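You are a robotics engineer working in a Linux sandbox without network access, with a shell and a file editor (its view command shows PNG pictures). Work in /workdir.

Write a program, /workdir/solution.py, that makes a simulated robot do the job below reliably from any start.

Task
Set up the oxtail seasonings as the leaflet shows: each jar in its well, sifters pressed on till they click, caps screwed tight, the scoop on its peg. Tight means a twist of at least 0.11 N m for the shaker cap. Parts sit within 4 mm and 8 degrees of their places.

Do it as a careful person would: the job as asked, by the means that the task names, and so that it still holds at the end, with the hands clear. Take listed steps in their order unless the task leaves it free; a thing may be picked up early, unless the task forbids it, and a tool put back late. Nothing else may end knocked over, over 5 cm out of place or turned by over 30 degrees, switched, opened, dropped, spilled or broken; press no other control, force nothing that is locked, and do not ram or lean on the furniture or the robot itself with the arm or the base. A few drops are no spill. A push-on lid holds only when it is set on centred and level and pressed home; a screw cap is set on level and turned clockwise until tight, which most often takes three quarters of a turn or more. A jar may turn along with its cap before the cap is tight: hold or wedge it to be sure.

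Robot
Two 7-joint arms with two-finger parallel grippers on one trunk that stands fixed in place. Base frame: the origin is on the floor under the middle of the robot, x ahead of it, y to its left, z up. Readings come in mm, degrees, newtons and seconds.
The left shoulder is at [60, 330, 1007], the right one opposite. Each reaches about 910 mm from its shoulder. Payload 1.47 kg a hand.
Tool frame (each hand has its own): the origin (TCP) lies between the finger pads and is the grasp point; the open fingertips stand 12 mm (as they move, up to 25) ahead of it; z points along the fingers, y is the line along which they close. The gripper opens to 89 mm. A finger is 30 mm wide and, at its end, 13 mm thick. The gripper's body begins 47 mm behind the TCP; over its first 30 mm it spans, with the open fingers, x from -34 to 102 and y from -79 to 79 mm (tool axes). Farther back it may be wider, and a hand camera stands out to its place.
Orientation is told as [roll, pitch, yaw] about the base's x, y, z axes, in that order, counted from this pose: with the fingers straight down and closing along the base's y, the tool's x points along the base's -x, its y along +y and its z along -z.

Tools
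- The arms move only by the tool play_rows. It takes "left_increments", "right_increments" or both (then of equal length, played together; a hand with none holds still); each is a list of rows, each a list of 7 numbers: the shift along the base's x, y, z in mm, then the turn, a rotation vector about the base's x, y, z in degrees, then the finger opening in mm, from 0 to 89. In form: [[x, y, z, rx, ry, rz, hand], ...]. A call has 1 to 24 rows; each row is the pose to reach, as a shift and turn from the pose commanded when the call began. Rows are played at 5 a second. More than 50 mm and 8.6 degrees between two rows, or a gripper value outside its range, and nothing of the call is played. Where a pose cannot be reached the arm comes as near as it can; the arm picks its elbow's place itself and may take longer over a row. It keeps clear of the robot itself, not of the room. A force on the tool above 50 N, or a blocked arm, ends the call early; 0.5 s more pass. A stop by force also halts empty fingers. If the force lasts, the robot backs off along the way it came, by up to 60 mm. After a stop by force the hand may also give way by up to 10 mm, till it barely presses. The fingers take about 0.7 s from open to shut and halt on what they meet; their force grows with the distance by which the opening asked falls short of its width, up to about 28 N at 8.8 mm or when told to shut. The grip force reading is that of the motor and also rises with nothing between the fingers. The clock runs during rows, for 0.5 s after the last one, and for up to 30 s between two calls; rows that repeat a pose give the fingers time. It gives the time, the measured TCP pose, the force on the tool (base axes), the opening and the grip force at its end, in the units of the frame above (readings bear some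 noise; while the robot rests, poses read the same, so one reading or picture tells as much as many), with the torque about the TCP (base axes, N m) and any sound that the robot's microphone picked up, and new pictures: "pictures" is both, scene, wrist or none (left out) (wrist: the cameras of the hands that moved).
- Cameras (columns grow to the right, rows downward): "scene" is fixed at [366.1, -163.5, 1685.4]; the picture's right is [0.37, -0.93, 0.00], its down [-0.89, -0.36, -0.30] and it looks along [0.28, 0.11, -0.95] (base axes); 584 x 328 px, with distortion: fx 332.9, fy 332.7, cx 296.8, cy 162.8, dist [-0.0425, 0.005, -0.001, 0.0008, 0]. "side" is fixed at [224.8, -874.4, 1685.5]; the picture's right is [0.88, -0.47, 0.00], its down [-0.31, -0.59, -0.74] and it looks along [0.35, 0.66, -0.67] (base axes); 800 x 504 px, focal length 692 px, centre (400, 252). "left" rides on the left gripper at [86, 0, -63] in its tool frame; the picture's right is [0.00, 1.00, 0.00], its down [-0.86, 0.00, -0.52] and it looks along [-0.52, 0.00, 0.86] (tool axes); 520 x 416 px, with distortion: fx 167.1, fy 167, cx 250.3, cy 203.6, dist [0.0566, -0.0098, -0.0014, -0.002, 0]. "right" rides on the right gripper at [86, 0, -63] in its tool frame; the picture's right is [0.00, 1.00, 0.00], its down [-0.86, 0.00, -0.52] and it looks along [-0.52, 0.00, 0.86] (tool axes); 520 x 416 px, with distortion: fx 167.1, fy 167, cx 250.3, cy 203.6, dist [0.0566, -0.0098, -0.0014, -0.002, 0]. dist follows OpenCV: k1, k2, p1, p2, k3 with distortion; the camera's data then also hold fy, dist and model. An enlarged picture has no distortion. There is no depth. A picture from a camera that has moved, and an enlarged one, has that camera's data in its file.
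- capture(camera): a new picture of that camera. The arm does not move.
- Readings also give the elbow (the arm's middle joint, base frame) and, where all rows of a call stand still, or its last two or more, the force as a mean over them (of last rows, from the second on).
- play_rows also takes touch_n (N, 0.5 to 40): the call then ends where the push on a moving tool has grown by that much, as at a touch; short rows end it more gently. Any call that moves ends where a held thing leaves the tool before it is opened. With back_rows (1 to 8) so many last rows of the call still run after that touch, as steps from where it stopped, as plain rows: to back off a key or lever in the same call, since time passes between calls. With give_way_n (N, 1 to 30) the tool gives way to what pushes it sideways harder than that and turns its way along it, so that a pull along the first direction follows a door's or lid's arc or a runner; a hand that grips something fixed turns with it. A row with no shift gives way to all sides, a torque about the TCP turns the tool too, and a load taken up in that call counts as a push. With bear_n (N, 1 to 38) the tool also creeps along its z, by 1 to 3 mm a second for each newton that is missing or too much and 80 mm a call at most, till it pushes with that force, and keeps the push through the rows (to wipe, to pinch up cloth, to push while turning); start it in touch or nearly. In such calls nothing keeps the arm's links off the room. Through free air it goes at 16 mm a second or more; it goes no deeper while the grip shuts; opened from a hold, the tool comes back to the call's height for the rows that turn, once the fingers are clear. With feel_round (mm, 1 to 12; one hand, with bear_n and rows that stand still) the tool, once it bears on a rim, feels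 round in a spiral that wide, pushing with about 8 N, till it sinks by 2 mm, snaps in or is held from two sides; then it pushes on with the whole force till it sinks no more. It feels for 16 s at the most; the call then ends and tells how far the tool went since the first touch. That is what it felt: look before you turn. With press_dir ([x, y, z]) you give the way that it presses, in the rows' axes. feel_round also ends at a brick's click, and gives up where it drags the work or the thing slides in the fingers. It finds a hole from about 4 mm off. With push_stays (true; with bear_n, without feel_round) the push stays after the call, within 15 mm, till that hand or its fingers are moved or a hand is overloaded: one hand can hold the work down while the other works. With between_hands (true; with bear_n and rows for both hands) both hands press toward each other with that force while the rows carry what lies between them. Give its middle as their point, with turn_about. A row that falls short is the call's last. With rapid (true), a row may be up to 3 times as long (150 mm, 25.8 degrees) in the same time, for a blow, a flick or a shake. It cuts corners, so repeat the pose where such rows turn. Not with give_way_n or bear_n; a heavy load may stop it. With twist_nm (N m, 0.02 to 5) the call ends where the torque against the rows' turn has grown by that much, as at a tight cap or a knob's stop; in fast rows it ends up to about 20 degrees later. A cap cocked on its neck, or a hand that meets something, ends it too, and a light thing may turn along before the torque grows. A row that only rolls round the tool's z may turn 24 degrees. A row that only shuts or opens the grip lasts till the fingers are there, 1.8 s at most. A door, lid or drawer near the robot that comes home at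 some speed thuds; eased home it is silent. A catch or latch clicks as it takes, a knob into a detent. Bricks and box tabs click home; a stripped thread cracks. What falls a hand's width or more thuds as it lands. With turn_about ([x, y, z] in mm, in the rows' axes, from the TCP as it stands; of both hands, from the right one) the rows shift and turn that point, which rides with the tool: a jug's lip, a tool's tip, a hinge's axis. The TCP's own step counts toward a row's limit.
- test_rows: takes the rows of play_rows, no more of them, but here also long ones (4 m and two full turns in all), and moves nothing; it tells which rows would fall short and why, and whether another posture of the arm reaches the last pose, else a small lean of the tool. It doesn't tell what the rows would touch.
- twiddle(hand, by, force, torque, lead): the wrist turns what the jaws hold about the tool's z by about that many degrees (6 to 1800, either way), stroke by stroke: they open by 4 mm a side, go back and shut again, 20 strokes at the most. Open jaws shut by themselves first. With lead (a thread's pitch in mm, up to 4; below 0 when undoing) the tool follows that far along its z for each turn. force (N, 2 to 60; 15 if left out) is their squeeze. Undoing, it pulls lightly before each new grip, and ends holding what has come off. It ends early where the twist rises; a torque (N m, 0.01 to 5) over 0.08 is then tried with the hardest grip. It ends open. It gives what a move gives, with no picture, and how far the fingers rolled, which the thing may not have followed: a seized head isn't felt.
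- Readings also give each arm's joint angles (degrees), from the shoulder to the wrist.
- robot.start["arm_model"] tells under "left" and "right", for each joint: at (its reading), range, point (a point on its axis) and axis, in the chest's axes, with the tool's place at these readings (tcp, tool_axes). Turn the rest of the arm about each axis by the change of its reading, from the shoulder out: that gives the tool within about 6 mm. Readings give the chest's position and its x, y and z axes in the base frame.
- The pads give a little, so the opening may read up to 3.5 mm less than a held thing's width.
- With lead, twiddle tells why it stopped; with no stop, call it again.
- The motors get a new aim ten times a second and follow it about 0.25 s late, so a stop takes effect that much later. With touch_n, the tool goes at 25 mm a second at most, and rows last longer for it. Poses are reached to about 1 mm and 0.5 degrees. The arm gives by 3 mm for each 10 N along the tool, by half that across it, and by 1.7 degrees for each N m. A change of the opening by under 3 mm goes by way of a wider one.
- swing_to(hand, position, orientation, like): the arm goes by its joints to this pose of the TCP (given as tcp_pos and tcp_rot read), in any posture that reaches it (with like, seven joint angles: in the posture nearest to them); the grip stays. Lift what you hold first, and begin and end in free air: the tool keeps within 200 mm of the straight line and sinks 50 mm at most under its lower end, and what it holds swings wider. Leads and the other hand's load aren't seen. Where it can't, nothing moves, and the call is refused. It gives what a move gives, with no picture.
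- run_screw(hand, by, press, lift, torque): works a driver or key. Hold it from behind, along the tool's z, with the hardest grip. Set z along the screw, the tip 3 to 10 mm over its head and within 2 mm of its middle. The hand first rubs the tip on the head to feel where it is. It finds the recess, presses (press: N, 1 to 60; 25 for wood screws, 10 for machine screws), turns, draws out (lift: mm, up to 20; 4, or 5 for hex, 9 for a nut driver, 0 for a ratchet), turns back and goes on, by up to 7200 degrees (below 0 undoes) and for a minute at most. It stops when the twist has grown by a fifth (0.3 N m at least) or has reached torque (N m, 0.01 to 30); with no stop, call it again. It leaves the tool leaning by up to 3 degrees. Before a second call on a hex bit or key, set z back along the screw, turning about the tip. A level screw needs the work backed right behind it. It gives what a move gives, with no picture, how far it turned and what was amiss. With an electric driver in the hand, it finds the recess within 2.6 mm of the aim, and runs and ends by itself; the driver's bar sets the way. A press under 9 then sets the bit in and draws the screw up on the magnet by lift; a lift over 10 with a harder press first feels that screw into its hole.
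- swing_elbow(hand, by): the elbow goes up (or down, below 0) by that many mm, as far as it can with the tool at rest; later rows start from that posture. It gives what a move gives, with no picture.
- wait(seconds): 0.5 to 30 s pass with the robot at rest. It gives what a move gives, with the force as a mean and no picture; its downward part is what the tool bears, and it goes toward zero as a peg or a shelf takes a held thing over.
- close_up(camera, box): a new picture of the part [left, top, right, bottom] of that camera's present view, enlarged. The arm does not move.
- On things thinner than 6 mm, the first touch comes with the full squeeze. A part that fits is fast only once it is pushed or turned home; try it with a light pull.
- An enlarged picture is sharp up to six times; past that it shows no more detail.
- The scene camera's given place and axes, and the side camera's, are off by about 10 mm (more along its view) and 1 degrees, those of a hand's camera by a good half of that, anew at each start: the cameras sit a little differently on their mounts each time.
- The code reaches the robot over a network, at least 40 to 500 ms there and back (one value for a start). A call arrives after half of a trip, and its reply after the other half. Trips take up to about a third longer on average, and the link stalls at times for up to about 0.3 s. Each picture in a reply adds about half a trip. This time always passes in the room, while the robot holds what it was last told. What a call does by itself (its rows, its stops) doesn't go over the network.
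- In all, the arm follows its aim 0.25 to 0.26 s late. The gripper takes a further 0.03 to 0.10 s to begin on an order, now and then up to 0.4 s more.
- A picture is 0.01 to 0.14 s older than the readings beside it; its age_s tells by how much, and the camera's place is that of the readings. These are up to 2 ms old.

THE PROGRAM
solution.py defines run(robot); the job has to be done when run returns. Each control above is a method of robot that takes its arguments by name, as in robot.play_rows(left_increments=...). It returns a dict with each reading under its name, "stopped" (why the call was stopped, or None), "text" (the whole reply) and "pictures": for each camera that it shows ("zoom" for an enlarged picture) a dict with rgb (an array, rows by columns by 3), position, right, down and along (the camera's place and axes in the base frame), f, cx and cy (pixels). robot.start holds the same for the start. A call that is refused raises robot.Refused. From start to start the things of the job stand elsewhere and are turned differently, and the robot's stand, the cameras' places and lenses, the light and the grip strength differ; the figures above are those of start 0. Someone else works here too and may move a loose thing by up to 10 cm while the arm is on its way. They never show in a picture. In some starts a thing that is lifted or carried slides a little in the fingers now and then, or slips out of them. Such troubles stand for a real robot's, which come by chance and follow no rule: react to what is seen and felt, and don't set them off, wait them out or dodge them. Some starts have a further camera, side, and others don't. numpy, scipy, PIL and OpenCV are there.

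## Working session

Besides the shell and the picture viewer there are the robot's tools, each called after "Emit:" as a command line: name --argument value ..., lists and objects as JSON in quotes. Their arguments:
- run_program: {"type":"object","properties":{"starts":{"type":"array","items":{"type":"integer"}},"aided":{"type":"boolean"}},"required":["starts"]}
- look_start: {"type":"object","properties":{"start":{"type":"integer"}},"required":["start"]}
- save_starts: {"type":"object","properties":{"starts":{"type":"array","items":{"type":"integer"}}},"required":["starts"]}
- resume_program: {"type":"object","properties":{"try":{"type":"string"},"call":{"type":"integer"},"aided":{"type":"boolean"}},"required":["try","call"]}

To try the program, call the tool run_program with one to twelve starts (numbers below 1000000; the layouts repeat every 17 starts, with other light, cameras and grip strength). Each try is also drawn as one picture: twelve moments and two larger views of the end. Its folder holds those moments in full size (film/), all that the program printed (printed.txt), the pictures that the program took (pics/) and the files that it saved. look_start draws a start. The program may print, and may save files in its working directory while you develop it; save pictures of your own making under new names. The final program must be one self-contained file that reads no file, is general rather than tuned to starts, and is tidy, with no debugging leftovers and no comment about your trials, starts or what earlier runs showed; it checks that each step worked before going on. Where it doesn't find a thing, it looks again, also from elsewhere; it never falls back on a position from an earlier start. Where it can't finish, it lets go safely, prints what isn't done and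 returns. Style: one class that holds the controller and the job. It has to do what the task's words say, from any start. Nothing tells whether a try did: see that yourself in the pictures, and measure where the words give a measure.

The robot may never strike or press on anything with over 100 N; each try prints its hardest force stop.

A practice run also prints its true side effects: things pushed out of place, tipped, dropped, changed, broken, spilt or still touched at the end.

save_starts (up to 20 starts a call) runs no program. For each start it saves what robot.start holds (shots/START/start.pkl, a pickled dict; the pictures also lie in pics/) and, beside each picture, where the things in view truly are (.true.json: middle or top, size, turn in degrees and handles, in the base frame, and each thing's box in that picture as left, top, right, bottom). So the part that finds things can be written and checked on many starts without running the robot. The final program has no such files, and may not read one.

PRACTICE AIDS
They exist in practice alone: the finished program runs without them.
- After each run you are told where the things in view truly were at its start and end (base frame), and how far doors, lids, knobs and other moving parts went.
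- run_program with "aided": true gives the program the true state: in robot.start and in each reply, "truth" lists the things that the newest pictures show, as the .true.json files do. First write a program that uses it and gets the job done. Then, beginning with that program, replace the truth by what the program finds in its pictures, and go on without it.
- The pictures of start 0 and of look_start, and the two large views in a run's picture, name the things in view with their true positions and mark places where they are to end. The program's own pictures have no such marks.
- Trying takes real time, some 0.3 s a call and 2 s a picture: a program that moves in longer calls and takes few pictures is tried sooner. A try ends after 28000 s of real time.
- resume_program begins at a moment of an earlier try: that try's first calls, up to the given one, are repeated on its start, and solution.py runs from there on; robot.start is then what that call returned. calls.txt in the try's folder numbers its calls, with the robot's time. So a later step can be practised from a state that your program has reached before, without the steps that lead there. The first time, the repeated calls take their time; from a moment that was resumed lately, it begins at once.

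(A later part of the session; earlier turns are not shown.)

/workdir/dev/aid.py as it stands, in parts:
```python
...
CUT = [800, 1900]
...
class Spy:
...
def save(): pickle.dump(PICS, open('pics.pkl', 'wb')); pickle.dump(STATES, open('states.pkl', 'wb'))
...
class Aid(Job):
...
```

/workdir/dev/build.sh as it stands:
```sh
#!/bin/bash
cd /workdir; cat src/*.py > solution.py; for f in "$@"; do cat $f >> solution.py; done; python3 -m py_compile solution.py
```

Emit:
run_program --starts '[160,161,162,163,164,165,166,167,168,169,170,171]'

```text
start 160: the program ran to its end; ended at 593 s after 300 calls; force stops 0; side effects: none; picture: runs/041_start160/film.png
truly, at the start (base frame, mm): square curry jar middle [563.0, 152.0, 790.0], turned -49.0 degrees; square allspice jar middle [738.0, 171.0, 790.0], turned -103.0 degrees; measuring scoop middle [825.0, -59.0, 749.0], turned -76.0 degrees; sifter middle [584.0, 5.0, 744.0], turned 84.0 degrees; shaker cap middle [627.0, -218.0, 751.0], turned 83.0 degrees; sifter middle [680.0, -396.0, 744.0], turned -34.0 degrees; shaker cap middle [733.0, -213.0, 751.0], turned 173.0 degrees
truly, at the end (base frame, mm): square curry jar middle [721.0, 4.0, 798.0], turned -2.0 degrees; square allspice jar middle [721.0, -84.0, 798.0], turned -91.0 degrees; measuring scoop middle [653.0, -41.0, 757.0], turned -90.0 degrees; sifter middle [721.0, -84.0, 847.0], turned 66.0 degrees; shaker cap middle [721.0, 4.0, 843.0], turned -9.0 degrees; sifter middle [721.0, 4.0, 847.0], turned 70.0 degrees; shaker cap middle [721.0, -84.0, 843.0], turned 111.0 degrees; large curried oxtail piece middle [587.0, -524.0, 761.0], turned 131.0 degrees; small curried oxtail piece middle [583.0, -598.0, 761.0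], turned -70.0 degrees; pepper sauce pot middle [595.0, 590.0, 756.0], turned -90.0 degrees; large curried oxtail piece middle [587.0, -675.0, 761.0], turned 64.0 degrees; butcher tray middle [620.0, -600.0, 747.0], turned -90.0 degrees; large curried oxtail piece middle [654.0, -525.0, 761.0], turned -70.0 degrees
All steps are done.

start 161: the program ran to its end; ended at 650 s after 315 calls; force stops 0; side effects: none; picture: runs/041_start161/film.png
truly, at the start (base frame, mm): square curry jar middle [714.0, 369.0, 790.0], turned 4.0 degrees; square allspice jar middle [719.0, 270.0, 790.0], turned -15.0 degrees; measuring scoop middle [813.0, 11.0, 749.0], turned 75.0 degrees; sifter middle [571.0, 65.0, 744.0], turned -161.0 degrees; shaker cap middle [559.0, -60.0, 751.0], turned -91.0 degrees; sifter middle [721.0, -61.0, 744.0], turned 70.0 degrees; shaker cap middle [580.0, -150.0, 751.0], turned -56.0 degrees; large curried oxtail piece middle [586.0, -374.0, 761.0], turned 131.0 degrees; large curried oxtail piece middle [654.0, -375.0, 761.0], turned -70.0 degrees; small curried oxtail piece middle [583.0, -448.0, 761.0], turned -70.0 degrees; butcher tray middle [620.0, -450.0, 747.0], turned -90.0 degrees; large curried oxtail piece middle [654.0, -450.0, 761.0], turned -3.0 degrees
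truly, at the end (base frame, mm): square curry jar middle [721.0, 154.0, 798.0], turned -2.0 degrees; square allspice jar middle [721.0, 66.0, 798.0], turned -1.0 degrees; measuring scoop middle [653.0, 109.0, 757.0], turned -89.0 degrees; sifter middle [721.0, 154.0, 847.0], turned -102.0 degrees; shaker cap middle [721.0, 154.0, 843.0], turned 148.0 degrees; sifter middle [721.0, 66.0, 847.0], turned 35.0 degrees; shaker cap middle [721.0, 66.0, 843.0], turned 167.0 degrees; large curried oxtail piece middle [587.0, -525.0, 761.0], turned 64.0 degrees; small curried oxtail piece middle [583.0, -448.0, 761.0], turned -70.0 degrees; large curried oxtail piece middle [586.0, -374.0, 761.0], turned 131.0 degrees; butcher tray middle [620.0, -450.0, 747.0], turned -90.0 degrees; small curried oxtail piece middle [654.0, -526.0, 761.0], turned -3.0 degrees; large curried oxtail piece middle [654.0, -450.0, 761.0], turned -3.0 degrees
All steps are done.

start 162: the program ran to its end; ended at 596 s after 301 calls; force stops 0; side effects: none; picture: runs/041_start162/film.png
truly, at the start (base frame, mm): square curry jar middle [731.0, 109.0, 790.0], turned 32.0 degrees; square allspice jar middle [598.0, 113.0, 790.0], turned 1.0 degrees; measuring scoop middle [730.0, 235.0, 749.0], turned -158.0 degrees; sifter middle [721.0, -299.0, 744.0], turned -33.0 degrees; shaker cap middle [590.0, -122.0, 751.0], turned 31.0 degrees; sifter middle [570.0, -285.0, 744.0], turned -152.0 degrees; shaker cap middle [731.0, -220.0, 751.0], turned -86.0 degrees; small curried oxtail piece middle [583.0, -598.0, 761.0], turned -70.0 degrees; large curried oxtail piece middle [587.0, -675.0, 761.0], turned 64.0 degrees; large curried oxtail piece middle [587.0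, -524.0, 761.0], turned 131.0 degrees; butcher tray middle [620.0, -600.0, 747.0], turned -90.0 degrees; large curried oxtail piece middle [654.0, -600.0, 761.0], turned -3.0 degrees; small curried oxtail piece middle [654.0, -676.0, 761.0], turned -3.0 degrees; large curried oxtail piece middle [654.0, -525.0, 761.0], turned -70.0 degrees
truly, at the end (base frame, mm): square curry jar middle [721.0, 4.0, 798.0], turned 88.0 degrees; square allspice jar middle [721.0, -84.0, 798.0], turned 88.0 degrees; measuring scoop middle [653.0, -40.0, 757.0], turned -90.0 degrees; sifter middle [721.0, 4.0, 847.0], turned 55.0 degrees; shaker cap middle [721.0, 4.0, 843.0], turned -136.0 degrees; sifter middle [721.0, -84.0, 847.0], turned -49.0 degrees; shaker cap middle [721.0, -84.0, 843.0], turned -162.0 degrees; large curried oxtail piece middle [587.0, -524.0, 761.0], turned 131.0 degrees; small curried oxtail piece middle [583.0, -598.0, 761.0], turned -70.0 degrees; pepper sauce pot middle [595.0, 590.0, 756.0], turned -90.0 degrees; large curried oxtail piece middle [587.0, -675.0, 761.0], turned 64.0 degrees; butcher tray middle [620.0, -600.0, 747.0], turned -90.0 degrees
All steps are done.

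start 163: the program ran to its end; ended at 629 s after 303 calls; force stops 0; side effects: none; picture: runs/041_start163/film.png
truly, at the start (base frame, mm): square curry jar middle [764.0, 206.0, 790.0], turned 66.0 degrees; square allspice jar middle [828.0, 284.0, 790.0], turned 168.0 degrees; measuring scoop middle [676.0, 277.0, 749.0], turned 98.0 degrees; sifter middle [562.0, 139.0, 744.0], turned 30.0 degrees; shaker cap middle [624.0, -184.0, 751.0], turned -175.0 degrees; sifter middle [672.0, -286.0, 744.0], turned 25.0 degrees; shaker cap middle [555.0, -49.0, 751.0], turned -159.0 degrees; large curried oxtail piece middle [586.0, -424.0, 761.0], turned 131.0 degrees; large curried oxtail piece middle [654.0, -425.0, 761.0], turned -70.0 degrees; small curried oxtail piece middle [583.0, -498.0, 761.0], turned -70.0 degrees
truly, at the end (base frame, mm): square curry jar middle [721.0, 105.0, 798.0], turned 88.0 degrees; square allspice jar middle [721.0, 17.0, 798.0], turned 89.0 degrees; measuring scoop middle [654.0, 60.0, 757.0], turned -90.0 degrees; sifter middle [721.0, 105.0, 847.0], turned 148.0 degrees; shaker cap middle [721.0, 105.0, 843.0], turned 93.0 degrees; sifter middle [721.0, 17.0, 847.0], turned 144.0 degrees; shaker cap middle [721.0, 17.0, 843.0], turned 128.0 degrees; small curried oxtail piece middle [583.0, -498.0, 761.0], turned -70.0 degrees; large curried oxtail piece middle [586.0, -424.0, 761.0], turned 131.0 degrees; large curried oxtail piece middle [587.0, -575.0, 761.0], turned 64.0 degrees; butcher tray middle [620.0, -500.0, 747.0], turned -90.0 degrees; large curried oxtail piece middle [654.0, -500.0, 761.0], turned -3.0 degrees; pepper sauce pot middle [595.0, 690.0, 756.0], turned -90.0 degrees
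All steps are done.

start 164: the program ran to its end; ended at 599 s after 300 calls; force stops 0; side effects: none; picture: runs/041_start164/film.png
truly, at the start (base frame, mm): square curry jar middle [726.0, 312.0, 790.0], turned 46.0 degrees; square allspice jar middle [555.0, 43.0, 790.0], turned -177.0 degrees; measuring scoop middle [596.0, -67.0, 749.0], turned -22.0 degrees; sifter middle [818.0, -169.0, 744.0], turned 58.0 degrees; shaker cap middle [744.0, -114.0, 751.0], turned -66.0 degrees; sifter middle [654.0, -227.0, 744.0], turned 57.0 degrees; shaker cap middle [630.0, 220.0, 751.0], turned -77.0 degrees; large curried oxtail piece middle [586.0, -424.0, 761.0], turned 131.0 degrees; large curried oxtail piece middle [654.0, -425.0, 761.0], turned -70.0 degrees
truly, at the end (base frame, mm): square curry jar middle [721.0, 105.0, 798.0], turned 89.0 degrees; square allspice jar middle [721.0, 16.0, 798.0], turned -92.0 degrees; measuring scoop middle [653.0, 60.0, 757.0], turned -90.0 degrees; sifter middle [721.0, 16.0, 847.0], turned 56.0 degrees; shaker cap middle [721.0, 105.0, 843.0], turned 142.0 degrees; sifter middle [721.0, 105.0, 847.0], turned 158.0 degrees; shaker cap middle [721.0, 16.0, 843.0], turned 176.0 degrees; small curried oxtail piece middle [583.0, -498.0, 761.0], turned -70.0 degrees; large curried oxtail piece middle [587.0, -575.0, 761.0], turned 64.0 degrees; large curried oxtail piece middle [586.0, -424.0, 761.0], turned 131.0 degrees; butcher tray middle [620.0, -500.0, 747.0], turned -90.0 degrees; large curried oxtail piece middle [654.0, -500.0, 761.0], turned -3.0 degrees
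All steps are done.

start 165: the program ran to its end; ended at 690 s after 318 calls; force stops 0; side effects: none; picture: runs/041_start165/film.png
truly, at the start (base frame, mm): square curry jar middle [625.0, 83.0, 790.0], turned 75.0 degrees; square allspice jar middle [542.0, 18.0, 790.0], turned -15.0 degrees; measuring scoop middle [665.0, 186.0, 749.0], turned 22.0 degrees; sifter middle [606.0, -303.0, 744.0], turned -80.0 degrees; shaker cap middle [607.0, -150.0, 751.0], turned -139.0 degrees; sifter middle [661.0, -383.0, 744.0], turned -148.0 degrees; shaker cap middle [620.0, -226.0, 751.0], turned 6.0 degrees; large curried oxtail piece middle [587.0, -524.0, 761.0], turned 131.0 degrees
truly, at the end (base frame, mm): square curry jar middle [721.0, 4.0, 798.0], turned 179.0 degrees; square allspice jar middle [721.0, -84.0, 798.0], turned 88.0 degrees; measuring scoop middle [653.0, -40.0, 757.0], turned -89.0 degrees; sifter middle [721.0, -84.0, 847.0], turned -75.0 degrees; shaker cap middle [721.0, 4.0, 843.0], turned -35.0 degrees; sifter middle [721.0, 4.0, 847.0], turned -45.0 degrees; shaker cap middle [721.0, -84.0, 843.0], turned -69.0 degrees; large curried oxtail piece middle [587.0, -524.0, 761.0], turned 131.0 degrees; small curried oxtail piece middle [583.0, -598.0, 761.0], turned -70.0 degrees; pepper sauce pot middle [595.0, 590.0, 756.0], turned -90.0 degrees; large curried oxtail piece middle [587.0, -675.0, 761.0], turned 64.0 degrees; butcher tray middle [620.0, -600.0, 747.0], turned -90.0 degrees; large curried oxtail piece middle [654.0, -525.0, 761.0], turned -70.0 degrees
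All steps are done.

start 166: the program ran to its end; ended at 766 s after 356 calls; force stops 0; side effects: none; picture: runs/041_start166/film.png
truly, at the start (base frame, mm): square curry jar middle [561.0, 114.0, 790.0], turned -103.0 degrees; square allspice jar middle [735.0, 298.0, 790.0], turned 27.0 degrees; measuring scoop middle [758.0, 170.0, 749.0], turned 109.0 degrees; sifter middle [604.0, -116.0, 744.0], turned -23.0 degrees; shaker cap middle [621.0, -234.0, 751.0], turned -84.0 degrees; sifter middle [762.0, -133.0, 744.0], turned 137.0 degrees; shaker cap middle [687.0, -188.0, 751.0], turned -86.0 degrees; large curried oxtail piece middle [586.0, -424.0, 761.0], turned 131.0 degrees; pepper sauce pot middle [595.0, 690.0, 756.0], turned -90.0 degrees; large curried oxtail piece middle [654.0, -425.0, 761.0], turned -70.0 degrees; small curried oxtail piece middle [583.0, -498.0, 761.0], turned -70.0 degrees; large curried oxtail piece middle [654.0, -500.0, 761.0], turned -3.0 degrees; butcher tray middle [620.0, -500.0, 747.0], turned -90.0 degrees; large curried oxtail piece middle [587.0, -575.0, 761.0], turned 64.0 degrees; small curried oxtail piece middle [654.0, -576.0, 761.0], turned -3.0 degrees
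truly, at the end (base frame, mm): square curry jar middle [721.0, 104.0, 798.0], turned -2.0 degrees; square allspice jar middle [721.0, 16.0, 798.0], turned 89.0 degrees; measuring scoop middle [653.0, 60.0, 757.0], turned -89.0 degrees; sifter middle [721.0, 104.0, 847.0], turned 83.0 degrees; shaker cap middle [721.0, 104.0, 843.0], turned 125.0 degrees; sifter middle [721.0, 16.0, 847.0], turned 88.0 degrees; shaker cap middle [721.0, 16.0, 843.0], turned -178.0 degrees; small curried oxtail piece middle [583.0, -498.0, 761.0], turned -70.0 degrees; large curried oxtail piece middle [586.0, -424.0, 761.0], turned 131.0 degrees; large curried oxtail piece middle [587.0, -575.0, 761.0], turned 64.0 degrees; butcher tray middle [620.0, -500.0, 747.0], turned -90.0 degrees; large curried oxtail piece middle [654.0, -500.0, 761.0], turned -3.0 degrees
All steps are done.

start 167: the program ran to its end; ended at 666 s after 307 calls; force stops 0; side effects: none; picture: runs/041_start167/film.png
truly, at the start (base frame, mm): square curry jar middle [555.0, 190.0, 790.0], turned -158.0 degrees; square allspice jar middle [816.0, 335.0, 790.0], turned -133.0 degrees; measuring scoop middle [712.0, 238.0, 749.0], turned -171.0 degrees; sifter middle [569.0, 60.0, 744.0], turned 45.0 degrees; shaker cap middle [771.0, -247.0, 751.0], turned 107.0 degrees; sifter middle [829.0, -2.0, 744.0], turned -7.0 degrees; shaker cap middle [642.0, -114.0, 751.0], turned 32.0 degrees; large curried oxtail piece middle [587.0, -575.0, 761.0], turned 64.0 degrees; small curried oxtail piece middle [583.0, -498.0, 761.0], turned -70.0 degrees; small curried oxtail piece middle [654.0, -576.0, 761.0], turned -3.0 degrees; butcher tray middle [620.0, -500.0, 747.0],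 turned -90.0 degrees; large curried oxtail piece middle [654.0, -500.0, 761.0], turned -3.0 degrees; large curried oxtail piece middle [586.0, -424.0, 761.0], turned 131.0 degrees; pepper sauce pot middle [595.0, 690.0, 756.0], turned -90.0 degrees; large curried oxtail piece middle [654.0, -425.0, 761.0], turned -70.0 degrees
truly, at the end (base frame, mm): square curry jar middle [721.0, 104.0, 798.0], turned -92.0 degrees; square allspice jar middle [721.0, 16.0, 798.0], turned 179.0 degrees; measuring scoop middle [654.0, 59.0, 757.0], turned -90.0 degrees; sifter middle [721.0, 104.0, 847.0], turned 178.0 degrees; shaker cap middle [721.0, 104.0, 843.0], turned 1.0 degrees; sifter middle [721.0, 16.0, 847.0], turned -42.0 degrees; shaker cap middle [721.0, 16.0, 843.0], turned -104.0 degrees; small curried oxtail piece middle [583.0, -498.0, 761.0], turned -70.0 degrees; large curried oxtail piece middle [587.0, -575.0, 761.0], turned 64.0 degrees; large curried oxtail piece middle [586.0, -424.0, 761.0], turned 131.0 degrees; butcher tray middle [620.0, -500.0, 747.0], turned -90.0 degrees; large curried oxtail piece middle [654.0, -500.0, 761.0], turned -3.0 degrees
All steps are done.

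start 168: the program ran to its end; ended at 718 s after 323 calls; force stops 0; side effects: none; picture: runs/041_start168/film.png
truly, at the start (base frame, mm): square curry jar middle [573.0, 59.0, 790.0], turned 162.0 degrees; square allspice jar middle [632.0, 255.0, 790.0], turned 66.0 degrees; measuring scoop middle [790.0, 231.0, 749.0], turned 32.0 degrees; sifter middle [706.0, -94.0, 744.0], turned 178.0 degrees; shaker cap middle [565.0, -114.0, 751.0], turned 23.0 degrees; sifter middle [757.0, -187.0, 744.0], turned 22.0 degrees; shaker cap middle [679.0, -246.0, 751.0], turned 169.0 degrees; large curried oxtail piece middle [586.0, -424.0, 761.0], turned 131.0 degrees
truly, at the end (base frame, mm): square curry jar middle [721.0, 104.0, 798.0], turned -91.0 degrees; square allspice jar middle [720.0, 16.0, 798.0], turned 180.0 degrees; measuring scoop middle [654.0, 59.0, 757.0], turned -90.0 degrees; sifter middle [720.0, 16.0, 847.0], turned 134.0 degrees; shaker cap middle [721.0, 104.0, 843.0], turned -23.0 degrees; sifter middle [721.0, 104.0, 847.0], turned 110.0 degrees; shaker cap middle [720.0, 16.0, 843.0], turned 81.0 degrees; small curried oxtail piece middle [583.0, -498.0, 761.0], turned -70.0 degrees; large curried oxtail piece middle [586.0, -424.0, 761.0], turned 131.0 degrees; large curried oxtail piece middle [587.0, -575.0, 761.0], turned 64.0 degrees; butcher tray middle [620.0, -500.0, 747.0], turned -90.0 degrees; large curried oxtail piece middle [654.0, -500.0, 761.0], turned -3.0 degrees
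All steps are done.

start 169: the program ran to its end; ended at 570 s after 285 calls; force stops 0; side effects: none; picture: runs/041_start169/film.png
truly, at the start (base frame, mm): square curry jar middle [707.0, 247.0, 790.0], turned 66.0 degrees; square allspice jar middle [779.0, 141.0, 790.0], turned -66.0 degrees; measuring scoop middle [600.0, 112.0, 749.0], turned -130.0 degrees; sifter middle [790.0, -194.0, 744.0], turned -144.0 degrees; shaker cap middle [683.0, -270.0, 751.0], turned -173.0 degrees; sifter middle [559.0, -223.0, 744.0], turned -125.0 degrees; shaker cap middle [571.0, -135.0, 751.0], turned -114.0 degrees
truly, at the end (base frame, mm): square curry jar middle [721.0, 5.0, 798.0], turned 180.0 degrees; square allspice jar middle [721.0, -84.0, 798.0], turned -2.0 degrees; measuring scoop middle [653.0, -41.0, 757.0], turned -89.0 degrees; sifter middle [721.0, 5.0, 847.0], turned -130.0 degrees; shaker cap middle [721.0, 5.0, 843.0], turned 98.0 degrees; sifter middle [721.0, -84.0, 847.0], turned -20.0 degrees; shaker cap middle [721.0, -84.0, 843.0], turned 155.0 degrees; large curried oxtail piece middle [587.0, -524.0, 761.0], turned 131.0 degrees; small curried oxtail piece middle [583.0, -598.0, 761.0], turned -70.0 degrees; pepper sauce pot middle [595.0, 590.0, 756.0], turned -90.0 degrees; large curried oxtail piece middle [587.0, -675.0, 761.0], turned 64.0 degrees; butcher tray middle [620.0, -600.0, 747.0], turned -90.0 degrees
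All steps are done.

start 170: the program ran to its end; ended at 916 s after 400 calls; force stops 0; side effects: none; picture: runs/041_start170/film.png
truly, at the start (base frame, mm): square curry jar middle [563.0, -100.0, 790.0], turned 85.0 degrees; square allspice jar middle [813.0, 41.0, 790.0], turned 12.0 degrees; measuring scoop middle [736.0, 124.0, 749.0], turned 165.0 degrees; sifter middle [831.0, -115.0, 744.0], turned -103.0 degrees; shaker cap middle [689.0, -263.0, 751.0], turned -156.0 degrees; sifter middle [654.0, -339.0, 744.0], turned 106.0 degrees; shaker cap middle [571.0, -186.0, 751.0], turned 116.0 degrees; pepper sauce pot middle [595.0, 590.0, 756.0], turned -90.0 degrees
truly, at the end (base frame, mm): square curry jar middle [721.0, 4.0, 798.0], turned 178.0 degrees; square allspice jar middle [721.0, -84.0, 798.0], turned 178.0 degrees; measuring scoop middle [654.0, -40.0, 757.0], turned -90.0 degrees; sifter middle [721.0, -84.0, 847.0], turned -135.0 degrees; shaker cap middle [721.0, 4.0, 843.0], turned 113.0 degrees; sifter middle [721.0, 4.0, 847.0], turned -135.0 degrees; shaker cap middle [721.0, -84.0, 843.0], turned 35.0 degrees; large curried oxtail piece middle [587.0, -524.0, 761.0], turned 131.0 degrees; small curried oxtail piece middle [583.0, -598.0, 761.0], turned -70.0 degrees; pepper sauce pot middle [595.0, 590.0, 756.0], turned -90.0 degrees; large curried oxtail piece middle [587.0, -675.0, 761.0], turned 64.0 degrees; butcher tray middle [620.0, -600.0, 747.0], turned -90.0 degrees; large curried oxtail piece middle [654.0, -525.0, 761.0], turned -70.0 degrees
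All steps are done.

start 171: the program ran to its end; ended at 663 s after 309 calls; force stops 0; side effects: none; picture: runs/041_start171/film.png
truly, at the start (base frame, mm): square curry jar middle [576.0, 53.0, 790.0], turned 82.0 degrees; square allspice jar middle [607.0, 275.0, 790.0], turned 136.0 degrees; measuring scoop middle [802.0, -16.0, 749.0], turned -65.0 degrees; sifter middle [565.0, 165.0, 744.0], turned -21.0 degrees; shaker cap middle [612.0, -79.0, 751.0], turned -174.0 degrees; sifter middle [553.0, -156.0, 744.0], turned -39.0 degrees; shaker cap middle [699.0, 226.0, 751.0], turned -120.0 degrees
truly, at the end (base frame, mm): square curry jar middle [720.0, 103.0, 798.0], turned 180.0 degrees; square allspice jar middle [721.0, 16.0, 798.0], turned 179.0 degrees; measuring scoop middle [653.0, 60.0, 757.0], turned -90.0 degrees; sifter middle [721.0, 16.0, 847.0], turned 103.0 degrees; shaker cap middle [720.0, 103.0, 843.0], turned 138.0 degrees; sifter middle [720.0, 103.0, 847.0], turned 103.0 degrees; shaker cap middle [721.0, 16.0, 843.0], turned 73.0 degrees; small curried oxtail piece middle [582.0, -499.0, 761.0], turned -70.0 degrees; large curried oxtail piece middle [586.0, -575.0, 761.0], turned 64.0 degrees; large curried oxtail piece middle [586.0, -425.0, 761.0], turned 131.0 degrees; butcher tray middle [620.0, -500.0, 747.0], turned -90.0 degrees; pepper sauce pot middle [595.0, 690.0, 756.0], turned -90.0 degrees; large curried oxtail piece middle [654.0, -500.0, 761.0], turned -3.0 degrees
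All steps are done.
```

```bash
cd /workdir; cp -r src tmp/src_041; cp solution.py tmp/solution_041.py; ls runs/041_start170; grep -c . runs/041_start170/calls.txt; grep -n -i "thud\|fell\|left the tool\|leaves" runs/041_start1*/calls.txt | head -20
```

```text
calls.txt
film
film.png
pics
printed.txt
solution.py
400
```

View /workdir/runs/041_start170/film.png

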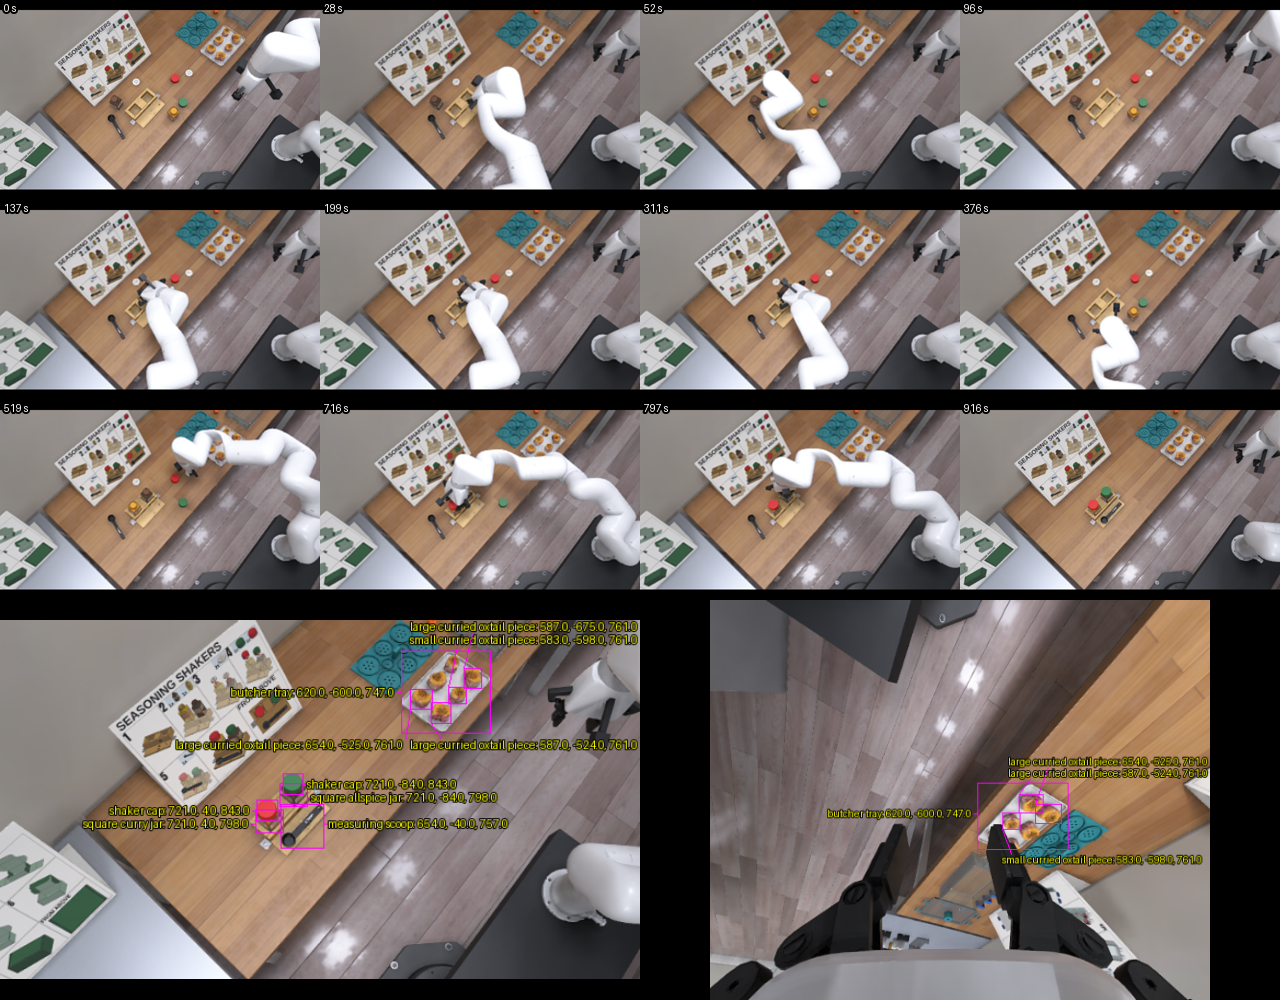

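```bash
cd /workdir; sed -n 45,175p runs/041_start170/calls.txt | cut -c1-170; ls runs/041_start170/pics | head -80 | tr '\n' ' '
```

```text
45 89.8 s close_up
46 91.1 s test_rows
47 95.9 s play_rows
48 97.2 s play_rows
49 98.6 s capture
50 99.1 s close_up
51 100.0 s close_up
52 101.0 s close_up
53 102.2 s close_up
54 103.0 s close_up
55 104.6 s close_up
56 105.7 s close_up
57 109.2 s test_rows
58 114.0 s play_rows
59 117.0 s play_rows
60 117.2 s close_up
61 120.3 s play_rows
62 120.5 s close_up
63 123.9 s play_rows
64 125.7 s play_rows
65 127.0 s play_rows
66 128.6 s play_rows
67 130.3 s play_rows
68 130.7 s test_rows
69 133.4 s play_rows
70 133.7 s close_up
71 136.9 s play_rows
72 138.3 s play_rows
73 139.7 s play_rows
74 141.4 s play_rows
75 158.8 s play_rows
76 160.1 s play_rows
77 161.9 s play_rows
78 162.1 s test_rows
79 163.7 s play_rows
80 163.9 s close_up
81 166.9 s play_rows
82 168.3 s play_rows
83 169.7 s play_rows
84 171.4 s play_rows
85 188.7 s play_rows
86 190.1 s play_rows
87 191.8 s play_rows
88 192.2 s test_rows
89 193.7 s play_rows
90 193.9 s close_up
91 197.5 s play_rows
92 199.0 s play_rows
93 200.3 s play_rows
94 202.0 s play_rows
95 219.4 s play_rows
96 220.7 s play_rows
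97 222.4 s play_rows
98 222.7 s test_rows
99 224.3 s play_rows
100 224.6 s close_up
101 228.2 s play_rows
102 229.6 s play_rows
103 230.9 s play_rows
104 232.6 s play_rows
105 250.0 s play_rows
106 251.3 s play_rows
107 253.1 s play_rows
108 253.3 s test_rows
109 254.9 s play_rows
110 255.1 s close_up
111 258.9 s play_rows
112 260.4 s play_rows
113 261.7 s play_rows
114 263.4 s play_rows
115 280.7 s play_rows
116 282.1 s play_rows
117 283.8 s play_rows
118 284.1 s test_rows
119 285.7 s play_rows
120 285.9 s close_up
121 289.5 s play_rows
122 290.9 s play_rows
123 292.3 s play_rows
124 293.9 s play_rows
125 311.2 s play_rows
126 312.6 s play_rows
127 314.4 s play_rows
128 321.0 s test_rows
129 325.8 s play_rows
130 326.1 s close_up
131 330.0 s play_rows
132 331.4 s play_rows
133 332.8 s play_rows
134 334.3 s play_rows
135 335.8 s play_rows
136 337.8 s play_rows
137 338.1 s close_up
138 339.0 s test_rows
139 341.5 s play_rows
140 341.8 s close_up
141 342.6 s test_rows
142 346.4 s play_rows
143 346.6 s close_up
144 347.6 s test_rows
145 348.9 s play_rows
146 356.3 s swing_to
147 356.5 s capture
148 357.1 s close_up
149 358.1 s close_up
150 359.0 s close_up
151 360.5 s close_up
152 361.6 s close_up
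153 364.1 s close_up
154 365.1 s test_rows
155 370.2 s play_rows
156 370.5 s close_up
157 371.0 s test_rows
158 375.5 s play_rows
159 375.8 s close_up
160 376.2 s test_rows
161 381.0 s play_rows
162 381.2 s close_up
163 392.0 s test_rows
164 396.8 s play_rows
165 400.1 s play_rows
166 400.5 s test_rows
167 405.7 s play_rows
168 405.9 s close_up
169 408.7 s play_rows
170 409.0 s close_up
171 412.4 s play_rows
172 414.2 s play_rows
173 415.5 s play_rows
174 417.1 s play_rows
175 418.8 s play_rows
000_left.json 000_left.png 000_right.json 000_right.png 000_scene.json 000_scene.png 000_side.json 000_side.png 011_scene.json 011_scene.png 012_scene.json 012_scene.png 013_zoom.json 013_zoom.png 018_zoom.json 018_zoom.png 022_zoom.json 022_zoom.png 026_zoom.json 026_zoom.png 029_zoom.json 029_zoom.png 034_zoom.json 034_zoom.png 043_zoom.json 043_zoom.png 046_zoom.json 046_zoom.png 050_zoom.json 050_zoom.png 054_zoom.json 054_zoom.png 058_zoom.json 058_zoom.png 063_scene.json 063_scene.png 064_zoom.json 064_zoom.png 065_zoom.json 065_zoom.png 066_zoom.json 066_zoom.png 067_zoom.json 067_zoom.png 068_zoom.json 068_zoom.png 069_zoom.json 069_zoom.png 071_zoom.json 071_zoom.png 076_zoom.json 076_zoom.png 079_zoom.json 079_zoom.png 088_zoom.json 088_zoom.png 100_zoom.json 100_zoom.png 112_zoom.json 112_zoom.png 124_zoom.json 124_zoom.png 136_zoom.json 136_zoom.png 148_zoom.json 148_zoom.png 159_zoom.json 159_zoom.png 167_zoom.json 167_zoom.png 170_zoom.json 170_zoom.png 173_zoom.json 173_zoom.png 178_scene.json 178_scene.png 179_zoom.json 179_zoom.png 180_zoom.json 180_zoom.png 
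```

```bash
cd /workdir; python3 - <<'E'
from PIL import Image
import glob
fs=['076','079','088','100','148','159','167','170']
ims=[Image.open(f'runs/041_start170/pics/{f}_zoom.png').convert('RGB') for f in fs]
W=Image.new('RGB',(1600,800))
for i,m in enumerate(ims):
    m.thumbnail((400,400)); W.paste(m,(i%4*400,i//4*400))
W.save('tmp/a.png')
E
ls runs/041_start170/film
```

```text
00_0s.png
01_28s.png
02_52s.png
03_96s.png
04_137s.png
05_199s.png
06_311s.png
07_376s.png
08_519s.png
09_716s.png
10_797s.png
11_916s.png
```

View /workdir/tmp/a.png

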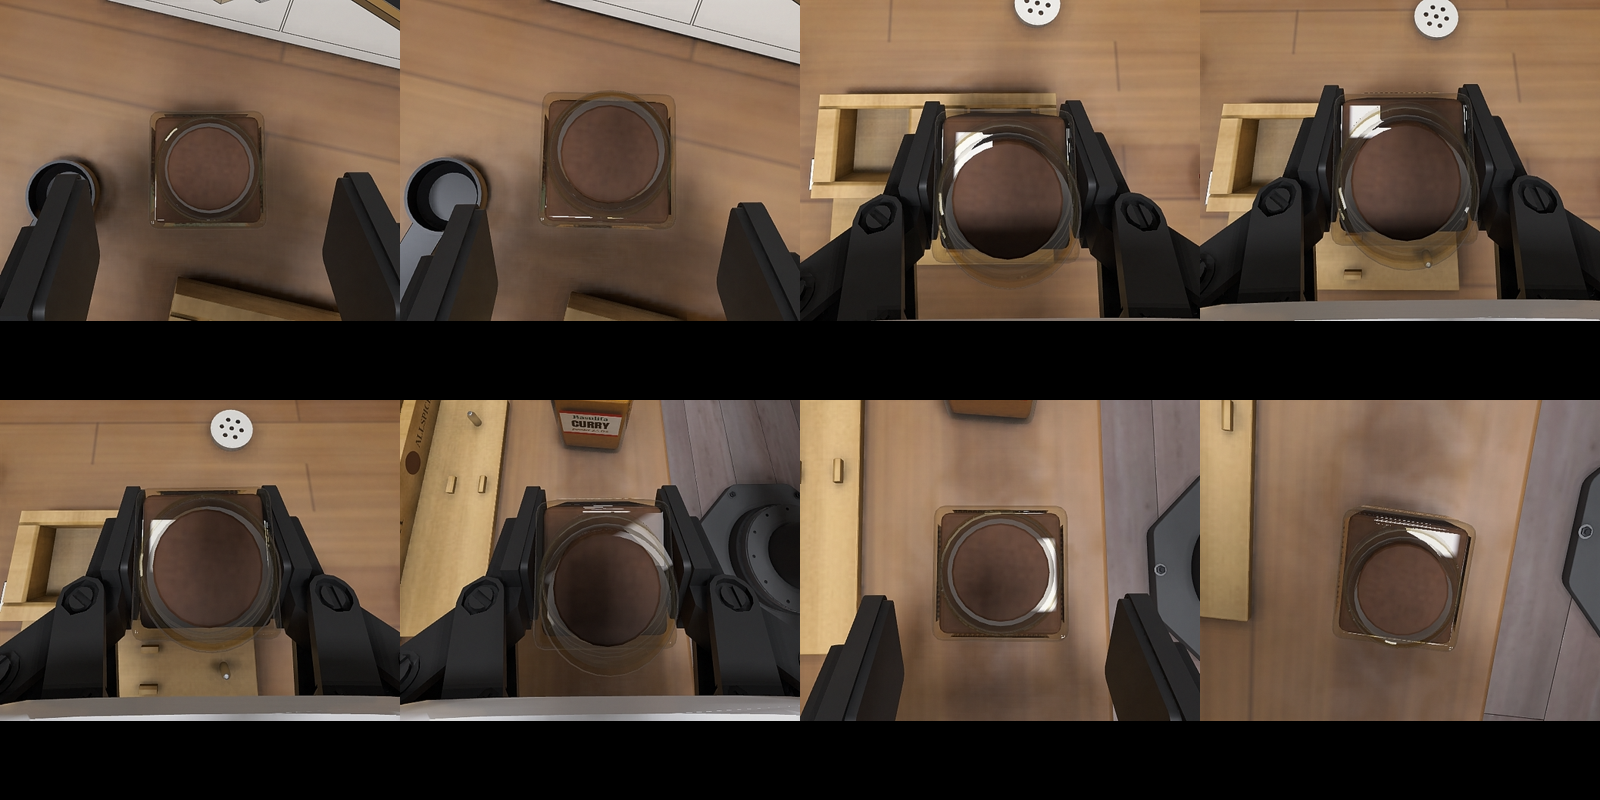

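```bash
cd /workdir; cat > dev/short.py <<'E'

CUT[:] = 130, 400
def run(robot):
    try: Aid(Spy(robot)).run()
    except RuntimeError as e: print(e)
    finally: save()
E
dev/build.sh dev/aid.py dev/short.py
```

```text
(no output)
```

Emit:
run_program --starts '[170]' --aided true

```text
start 170: the program ran to its end; ended at 290 s after 131 calls; force stops 0; side effects: sh curry is still touched; picture: runs/042_start170/film.png
truly, at the start (base frame, mm): square curry jar middle [563.0, -100.0, 790.0], turned 85.0 degrees; square allspice jar middle [813.0, 41.0, 790.0], turned 12.0 degrees; measuring scoop middle [736.0, 124.0, 749.0], turned 165.0 degrees; sifter middle [831.0, -115.0, 744.0], turned -103.0 degrees; shaker cap middle [689.0, -263.0, 751.0], turned -156.0 degrees; sifter middle [654.0, -339.0, 744.0], turned 106.0 degrees; shaker cap middle [571.0, -186.0, 751.0], turned 116.0 degrees; pepper sauce pot middle [595.0, 590.0, 756.0], turned -90.0 degrees
truly, at the end (base frame, mm): square curry jar middle [564.0, -111.0, 791.0], turned 84.0 degrees; square allspice jar middle [721.0, -84.0, 798.0], turned -89.0 degrees; measuring scoop middle [736.0, 124.0, 749.0], turned 165.0 degrees; sifter middle [831.0, -115.0, 744.0], turned -103.0 degrees; shaker cap middle [689.0, -263.0, 751.0], turned -156.0 degrees; sifter middle [654.0, -339.0, 744.0], turned 106.0 degrees; shaker cap middle [571.0, -186.0, 751.0], turned 116.0 degrees; large curried oxtail piece middle [587.0, -524.0, 761.0], turned 131.0 degrees; small curried oxtail piece middle [583.0, -598.0, 761.0], turned -70.0 degrees; leaflet middle [989.0, -88.0, 873.0], turned -91.0 degrees; large curried oxtail piece middle [587.0, -675.0, 761.0], turned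 64.0 degrees; large curried oxtail piece middle [654.0, -525.0, 761.0], turned -70.0 degrees; butcher tray middle [620.0, -600.0, 747.0], turned -90.0 degrees
practice cut off
```

```bash
cd /workdir; cat runs/042_start170/log.txt | grep -v 'examine scene' | cut -c1-260 | sed -n '1,400p' | awk '/^>put allspice/{f=1} f' | head -90; grep calibrated runs/042_start170/log.txt
```

```text
>put allspice @57
>take allspice left [-167.0,-40.0,0.0] [0.0,0.0,68.0] @57
  . 120s #59 l n20  at[708.5,112.0,1060.2] a[171,-34,0] e[0.4,-0.5,-0.5,0.3] F[-0.1,-0.6,0.0] T[0.0,-0.01,0.01] w62.1 j[-3,19,26] 
  . 124s #60 l n11  at[786.0,35.0,886.7] a[-167,-40,0] e[0.2,-0.1,-0.3,0.2] F[-0.1,-0.1,-0.1] T[0.0,0.02,0.0] w62.1 j[23,51,6] 
  p21 examine left allspice 0.80 moved [-1.0,-0.5,0.0] off[0.0,-0.1,-0.1] yaw3 tilt0/0 
  . 127s #62 l n5 {'touch_n': 4} at[774.6,31.4,855.3] a[-165,-40,0] e[0.1,0.9,0.2,0.5] F[-0.1,-0.1,-0.1] T[0.01,0.02,0.01] w62.1 j[25,52,3] 
  p22 examine left allspice 0.70 moved [0.0,0.0,0.0] off[0.0,-0.1,-0.1] yaw1 tilt0/0 
>grasp allspice left [0,0,68] [813,41,740] @63
  . 131s #64 l n5 {'touch_n': 4} at[799.8,38.6,822.1] a[-167,-40,0] e[-0.7,0.7,-0.8,0.3] F[-0.2,-0.1,-0.1] T[0.03,0.02,0.03] w62.1 j[23,60,3] 
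  . 132s #65 l n4 {'touch_n': 4} at[810.3,40.5,811.4] a[-167,-40,0] e[0.1,0.3,0.4,0.3] F[0.2,-0.1,-0.1] T[0.0,-0.02,0.01] w62.1 j[23,63,3] 
  . 134s #66 l n3 {'touch_n': 4} at[813.1,40.0,807.9] a[-167,-40,0] e[0.1,-0.9,0.3,0.3] F[-0.1,0.1,0.0] T[-0.03,0.0,-0.03] w62.1 j[23,64,3] 
  . 136s #67 l n3  at[813.3,40.1,808.1] a[-167,-40,0] e[0.3,-0.4,0.4,0.2] F[-0.2,-0.1,0.8] T[0.06,0.0,-0.02] w45.9 j[23,64,4] 
  . 137s #68 l n5  at[813.0,40.8,832.4] a[-167,-40,0] e[0.0,0.3,-0.3,0.4] F[0.0,0.0,-1.6] T[0.04,0.0,0.01] w45.9 j[23,62,4] 
>seat left [722,-84,747] @68
>hover left [722,-84,747] 32.5 @68
  ! 140s #70 l n10  at[744.9,-52.8,868.8] a[-176,-40,0] e[22.7,30.7,-1.5,3.6] F[-1.6,-0.6,0.4] T[0.09,-0.04,0.03] w0.0 j[28,52,8] the held thing left the tool; the comman
  . 142s #71 l n5  at[746.5,-50.3,908.7] a[-176,-40,0] e[1.6,2.5,-0.1,0.0] F[-0.1,-0.3,-0.4] T[0.02,-0.01,0.0] w0.0 j[27,49,10] 
<hover False
<seat False
>survey @71
  . 148s #73 l n20  at[437.1,348.1,1060.4] a[94,-11,0] e[0.8,-1.8,0.4,0.3] F[-0.2,-0.8,0.4] T[-0.01,-0.02,0.0] w0.0 j[-26,-20,13] 
  . 150s #74 l n8  at[322.5,498.1,1060.9] a[60,0,0] e[2.5,-1.9,0.9,0.1] F[-0.1,0.5,-0.3] T[0.0,-0.01,-0.03] w0.0 j[-28,-33,-4] 
>inspect allspice . . @81
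  . 164s #83 l n22  at[686.7,72.2,947.3] a[47,0,0] e[-3.3,1.7,-0.3,0.2] F[0.2,-0.2,-0.1] T[0.0,-0.03,0.0] w88.9 j[11,50,24] 
  . 170s #86 l n19  at[733.4,55.3,943.8] a[137,-10,0] e[1.0,-0.7,0.1,0.2] F[0.0,-0.1,0.0] T[-0.02,0.01,0.04] w88.9 j[16,52,11] 
  . 175s #89 l n19  at[683.3,55.7,947.0] a[-133,0,0] e[-0.2,0.4,-0.6,0.1] F[0.0,0.0,0.1] T[-0.01,0.02,-0.02] w88.9 j[26,49,-5] 
  p32 fallen jar 0.90 [790.4,16.0,784.3] tilt 60 off[1.6,0.0,0.2] yaw-0 tilt60/60
>take allspice right [-175.0,-45.0,-0.0] [0.0,0.0,68.0] @90
  . 193s #92 l n20  at[463.5,324.8,1060.8] a[126,0,0] e[0.8,-0.7,0.8,0.4] F[-0.2,0.3,-1.1] T[-0.01,-0.02,0.0] w88.9 j[10,-15,-8] 
  . 197s #93 l n13  at[320.0,499.0,1060.9] a[60,0,0] e[0.0,-1.0,0.9,0.2] F[0.0,0.2,-0.3] T[0.01,-0.01,0.01] w88.9 j[9,-40,-30] 
  . 203s #95 r n20  at[724.6,-12.5,1060.1] a[-169,-43,0] e[1.1,0.6,0.8,0.2] F[-0.5,0.5,0.8] T[0.0,0.0,0.04] w61.9 j[14,26,16] 
  . 206s #96 r n8  at[743.7,11.6,869.4] a[-175,-45,-1] e[0.1,0.5,-0.4,0.3] F[0.1,-0.1,-0.2] T[0.02,-0.05,0.0] w61.9 j[29,44,-4] 
  p33 examine right allspice 0.75 moved [-0.9,0.0,0.0] off[0.8,-0.2,0.2] yaw-1 tilt60/60 
  . 209s #98 r n5 {'touch_n': 4} at[730.9,9.4,836.8] a[-174,-45,0] e[0.1,-0.1,0.0,0.4] F[-0.2,0.0,-0.3] T[-0.03,-0.03,-0.01] w61.9 j[33,46,-9] 
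  p34 examine right allspice 0.82 moved [0.0,0.0,0.0] off[0.8,-0.3,0.2] yaw-1 tilt60/60 
>grasp allspice right [0,0,68] [833,20,759] @99
  . 213s #100 r n5 {'touch_n': 4} at[760.1,12.3,807.5] a[-175,-45,-1] e[-0.4,-0.3,0.4,0.3] F[0.2,0.0,-0.2] T[0.01,0.02,0.0] w61.9 j[30,54,-7] 
  . 215s #101 r n4 {'touch_n': 4} at[771.4,13.3,796.1] a[-175,-45,-1] e[0.0,-0.4,-0.1,0.3] F[-0.1,-0.1,-0.2] T[-0.02,0.01,0.02] w61.9 j[29,58,-6] 
  . 216s #102 r n3 {'touch_n': 4} at[774.3,14.8,792.6] a[-174,-45,-1] e[-0.2,0.7,-0.4,0.3] F[0.3,0.1,-0.4] T[0.01,0.0,-0.01] w61.9 j[28,59,-5] 
  . 218s #103 r n3  at[774.3,14.9,792.6] a[-174,-45,-1] e[-0.1,0.5,-0.3,0.2] F[0.0,0.0,-0.1] T[0.01,-0.04,-0.01] w45.9 j[28,59,-5] 
  . 220s #104 r n5  at[775.0,14.9,817.3] a[-174,-45,-1] e[0.6,0.5,-0.6,0.3] F[0.1,-0.4,-1.5] T[0.02,0.04,-0.02] w45.9 j[27,56,-3] 
>seat right [722,-84,747] @104
>hover right [722,-84,747] 32.5 @104
  . 225s #106 r n22  at[722.0,-83.6,869.7] a[90,15,0] e[-0.4,-0.6,0.0,0.1] F[0.3,0.0,-2.0] T[0.0,-0.01,0.03] w45.9 j[8,53,16] 
  p35 held True 0.78 [-0.8,0.7,-0.6] 0 prior off[0.5,-0.5,-1.1] yaw0 tilt0/1 now off[0.0,0.1,-0.3] yaw-0 tilt0/1
  . 229s #108 r n3 {'touch_n': 3} at[723.2,-84.2,860.0] a[90,15,0] e[0.3,-0.6,1.1,0.3] F[-0.1,-0.2,-1.5] T[0.0,0.0,-0.01] w45.9 j[8,53,16] 
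  . 231s #109 r n3 {'touch_n': 3} at[723.2,-84.1,851.6] a[90,15,0] e[0.3,-0.5,-0.3,0.4] F[0.1,-0.3,-2.0] T[0.0,-0.02,0.0] w45.9 j[8,54,16] 
  . 232s #110 r n3 {'touch_n': 3} at[722.8,-83.1,846.8] a[90,15,0] e[-0.1,0.5,-0.1,0.4] F[0.2,0.1,-1.9] T[-0.03,0.04,-0.02] w45.9 j[7,53,16] 
>seat_jar right [722,-84,747] @110
  ! 234s #111 r n12 {'touch_n': 6} at[722.5,-82.7,839.1] a[90,15,0] e[-0.4,0.9,31.7,0.3] F[-0.2,0.4,-2.4] T[-0.01,0.05,0.01] w45.9 j[7,54,16] the force on the tool changed by as much
>feel_in right 8 @111
  ! 252s #112 r n3 {'bear_n': 8,'feel_round': 5,'press_dir': [0,0,-1]} at[720.4,-83.0,816.0] a[92,15,-1] e[-2.1,-0.3,-23.1,1.7] F[-0.1,-0.3,5.3] T[0.04,0.21,0.07] w45.9 j[8,54,14]   first touch=[-2.0,0.4,0.2]
  ! 254s #113 r n3  at[719.9,-82.8,816.2] a[92,15,-2] e[-0.5,0.2,-4.2,0.4] F[5.2,-0.6,1.2] T[0.02,-0.15,-0.09] w45.9 j[8,54,14] 
  . 256s #114 r n3  at[720.0,-83.1,816.3] a[92,15,-2] e[0.1,-0.3,0.1,0.0] F[-0.1,0.0,-0.3] T[0.01,-0.02,0.0] w58.3 j[8,54,14] 
  ! 258s #115 r n6  at[714.6,-96.0,870.2] a[92,15,-1] e[-3.9,2.2,-4.0,1.1] F[-0.2,0.2,0.3] T[0.01,0.0,-0.01] w58.3 j[7,49,14] 
>confirm right allspice [722,-84,747] @115
  p36 examine right allspice 0.63 moved [-1.0,0.4,0.0] off[0.4,0.8,-0.4] yaw0 tilt0/0 
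>put curry @116
>take curry left [84.0,-15.0,-0.0] [0.0,0.0,68.0] @116
  . 264s #118 r n20  at[545.2,-268.9,1059.9] a[-179,9,-1] e[-0.3,0.3,-0.1,0.3] F[0.2,0.2,-0.5] T[0.04,0.04,0.05] w58.3 j[-13,10,22] 
  . 269s #119 r n22  at[320.2,-498.8,1060.7] a[-60,0,0] e[0.2,1.2,0.7,0.2] F[0.2,-0.5,0.0] T[0.0,-0.02,0.03] w58.3 j[-15,-34,-13] 
  . 274s #121 l n20  at[564.7,-88.8,1020.2] a[84,-15,0] e[-0.1,-0.9,0.5,0.3] F[0.1,-0.7,-0.7] T[0.0,0.0,0.01] w61.6 j[33,31,4] 
  . 276s #122 l n5  at[564.8,-88.1,897.0] a[84,-15,0] e[0.0,-0.2,1.0,0.2] F[0.5,-0.4,-0.6] T[-0.02,0.0,0.01] w61.6 j[32,34,5] 
  p37 examine left curry 0.85 moved [0.5,-0.2,0.0] off[1.2,0.3,-0.1] yaw-0 tilt0/0 
  . 279s #124 l n4 {'touch_n': 4} at[566.8,-83.3,867.5] a[85,-15,0] e[1.1,0.4,0.0,0.3] F[0.4,-0.1,0.0] T[0.01,0.0,-0.01] w61.6 j[33,36,3] 
  p38 examine left curry 0.85 moved [0.2,0.2,0.0] off[1.4,0.5,-0.1] yaw-0 tilt0/0 
>grasp curry left [0,0,68] [564,-99,740] @125
  . 283s #126 l n5 {'touch_n': 4} at[564.7,-94.8,826.7] a[85,-15,0] e[-0.1,-0.5,-0.2,0.3] F[-0.1,-0.3,-0.2] T[0.01,-0.04,0.0] w61.6 j[34,40,4] 
  . 285s #127 l n4 {'touch_n': 4} at[563.8,-97.8,811.2] a[84,-15,0] e[-0.7,0.5,-0.7,0.5] F[-0.4,-0.2,-0.1] T[0.0,0.0,0.01] w61.6 j[34,42,4] 
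  . 286s #128 l n3 {'touch_n': 4} at[564.6,-100.0,807.4] a[84,-15,0] e[0.2,-0.6,-0.2,0.3] F[0.3,0.1,0.1] T[-0.01,0.01,-0.03] w61.6 j[34,42,4] 
  . 288s #129 l n3  at[564.4,-100.0,807.2] a[84,-15,0] e[-0.1,-0.3,-0.3,0.2] F[-0.1,0.3,0.2] T[0.0,-0.01,-0.02] w45.9 j[34,42,4] 
  . 290s #130 l n5  at[565.2,-99.5,833.4] a[84,-15,0] e[0.7,0.2,0.9,0.2] F[-0.1,0.1,0.2] T[-0.1,0.06,0.01] w45.9 j[34,40,4] 
>seat left [722,4,747] @130
>hover left [722,4,747] 32.5 @130
calibrated left [-5.0,2.9,-1.6] [0.48,0.31,0.39] ([695.5,-38.9,739.2],0.08)
calibrated right [1.5,-1.2,-4.8] [-0.08,0.33,-0.58] ([695.0,-40.2,740.0],0.11)
```

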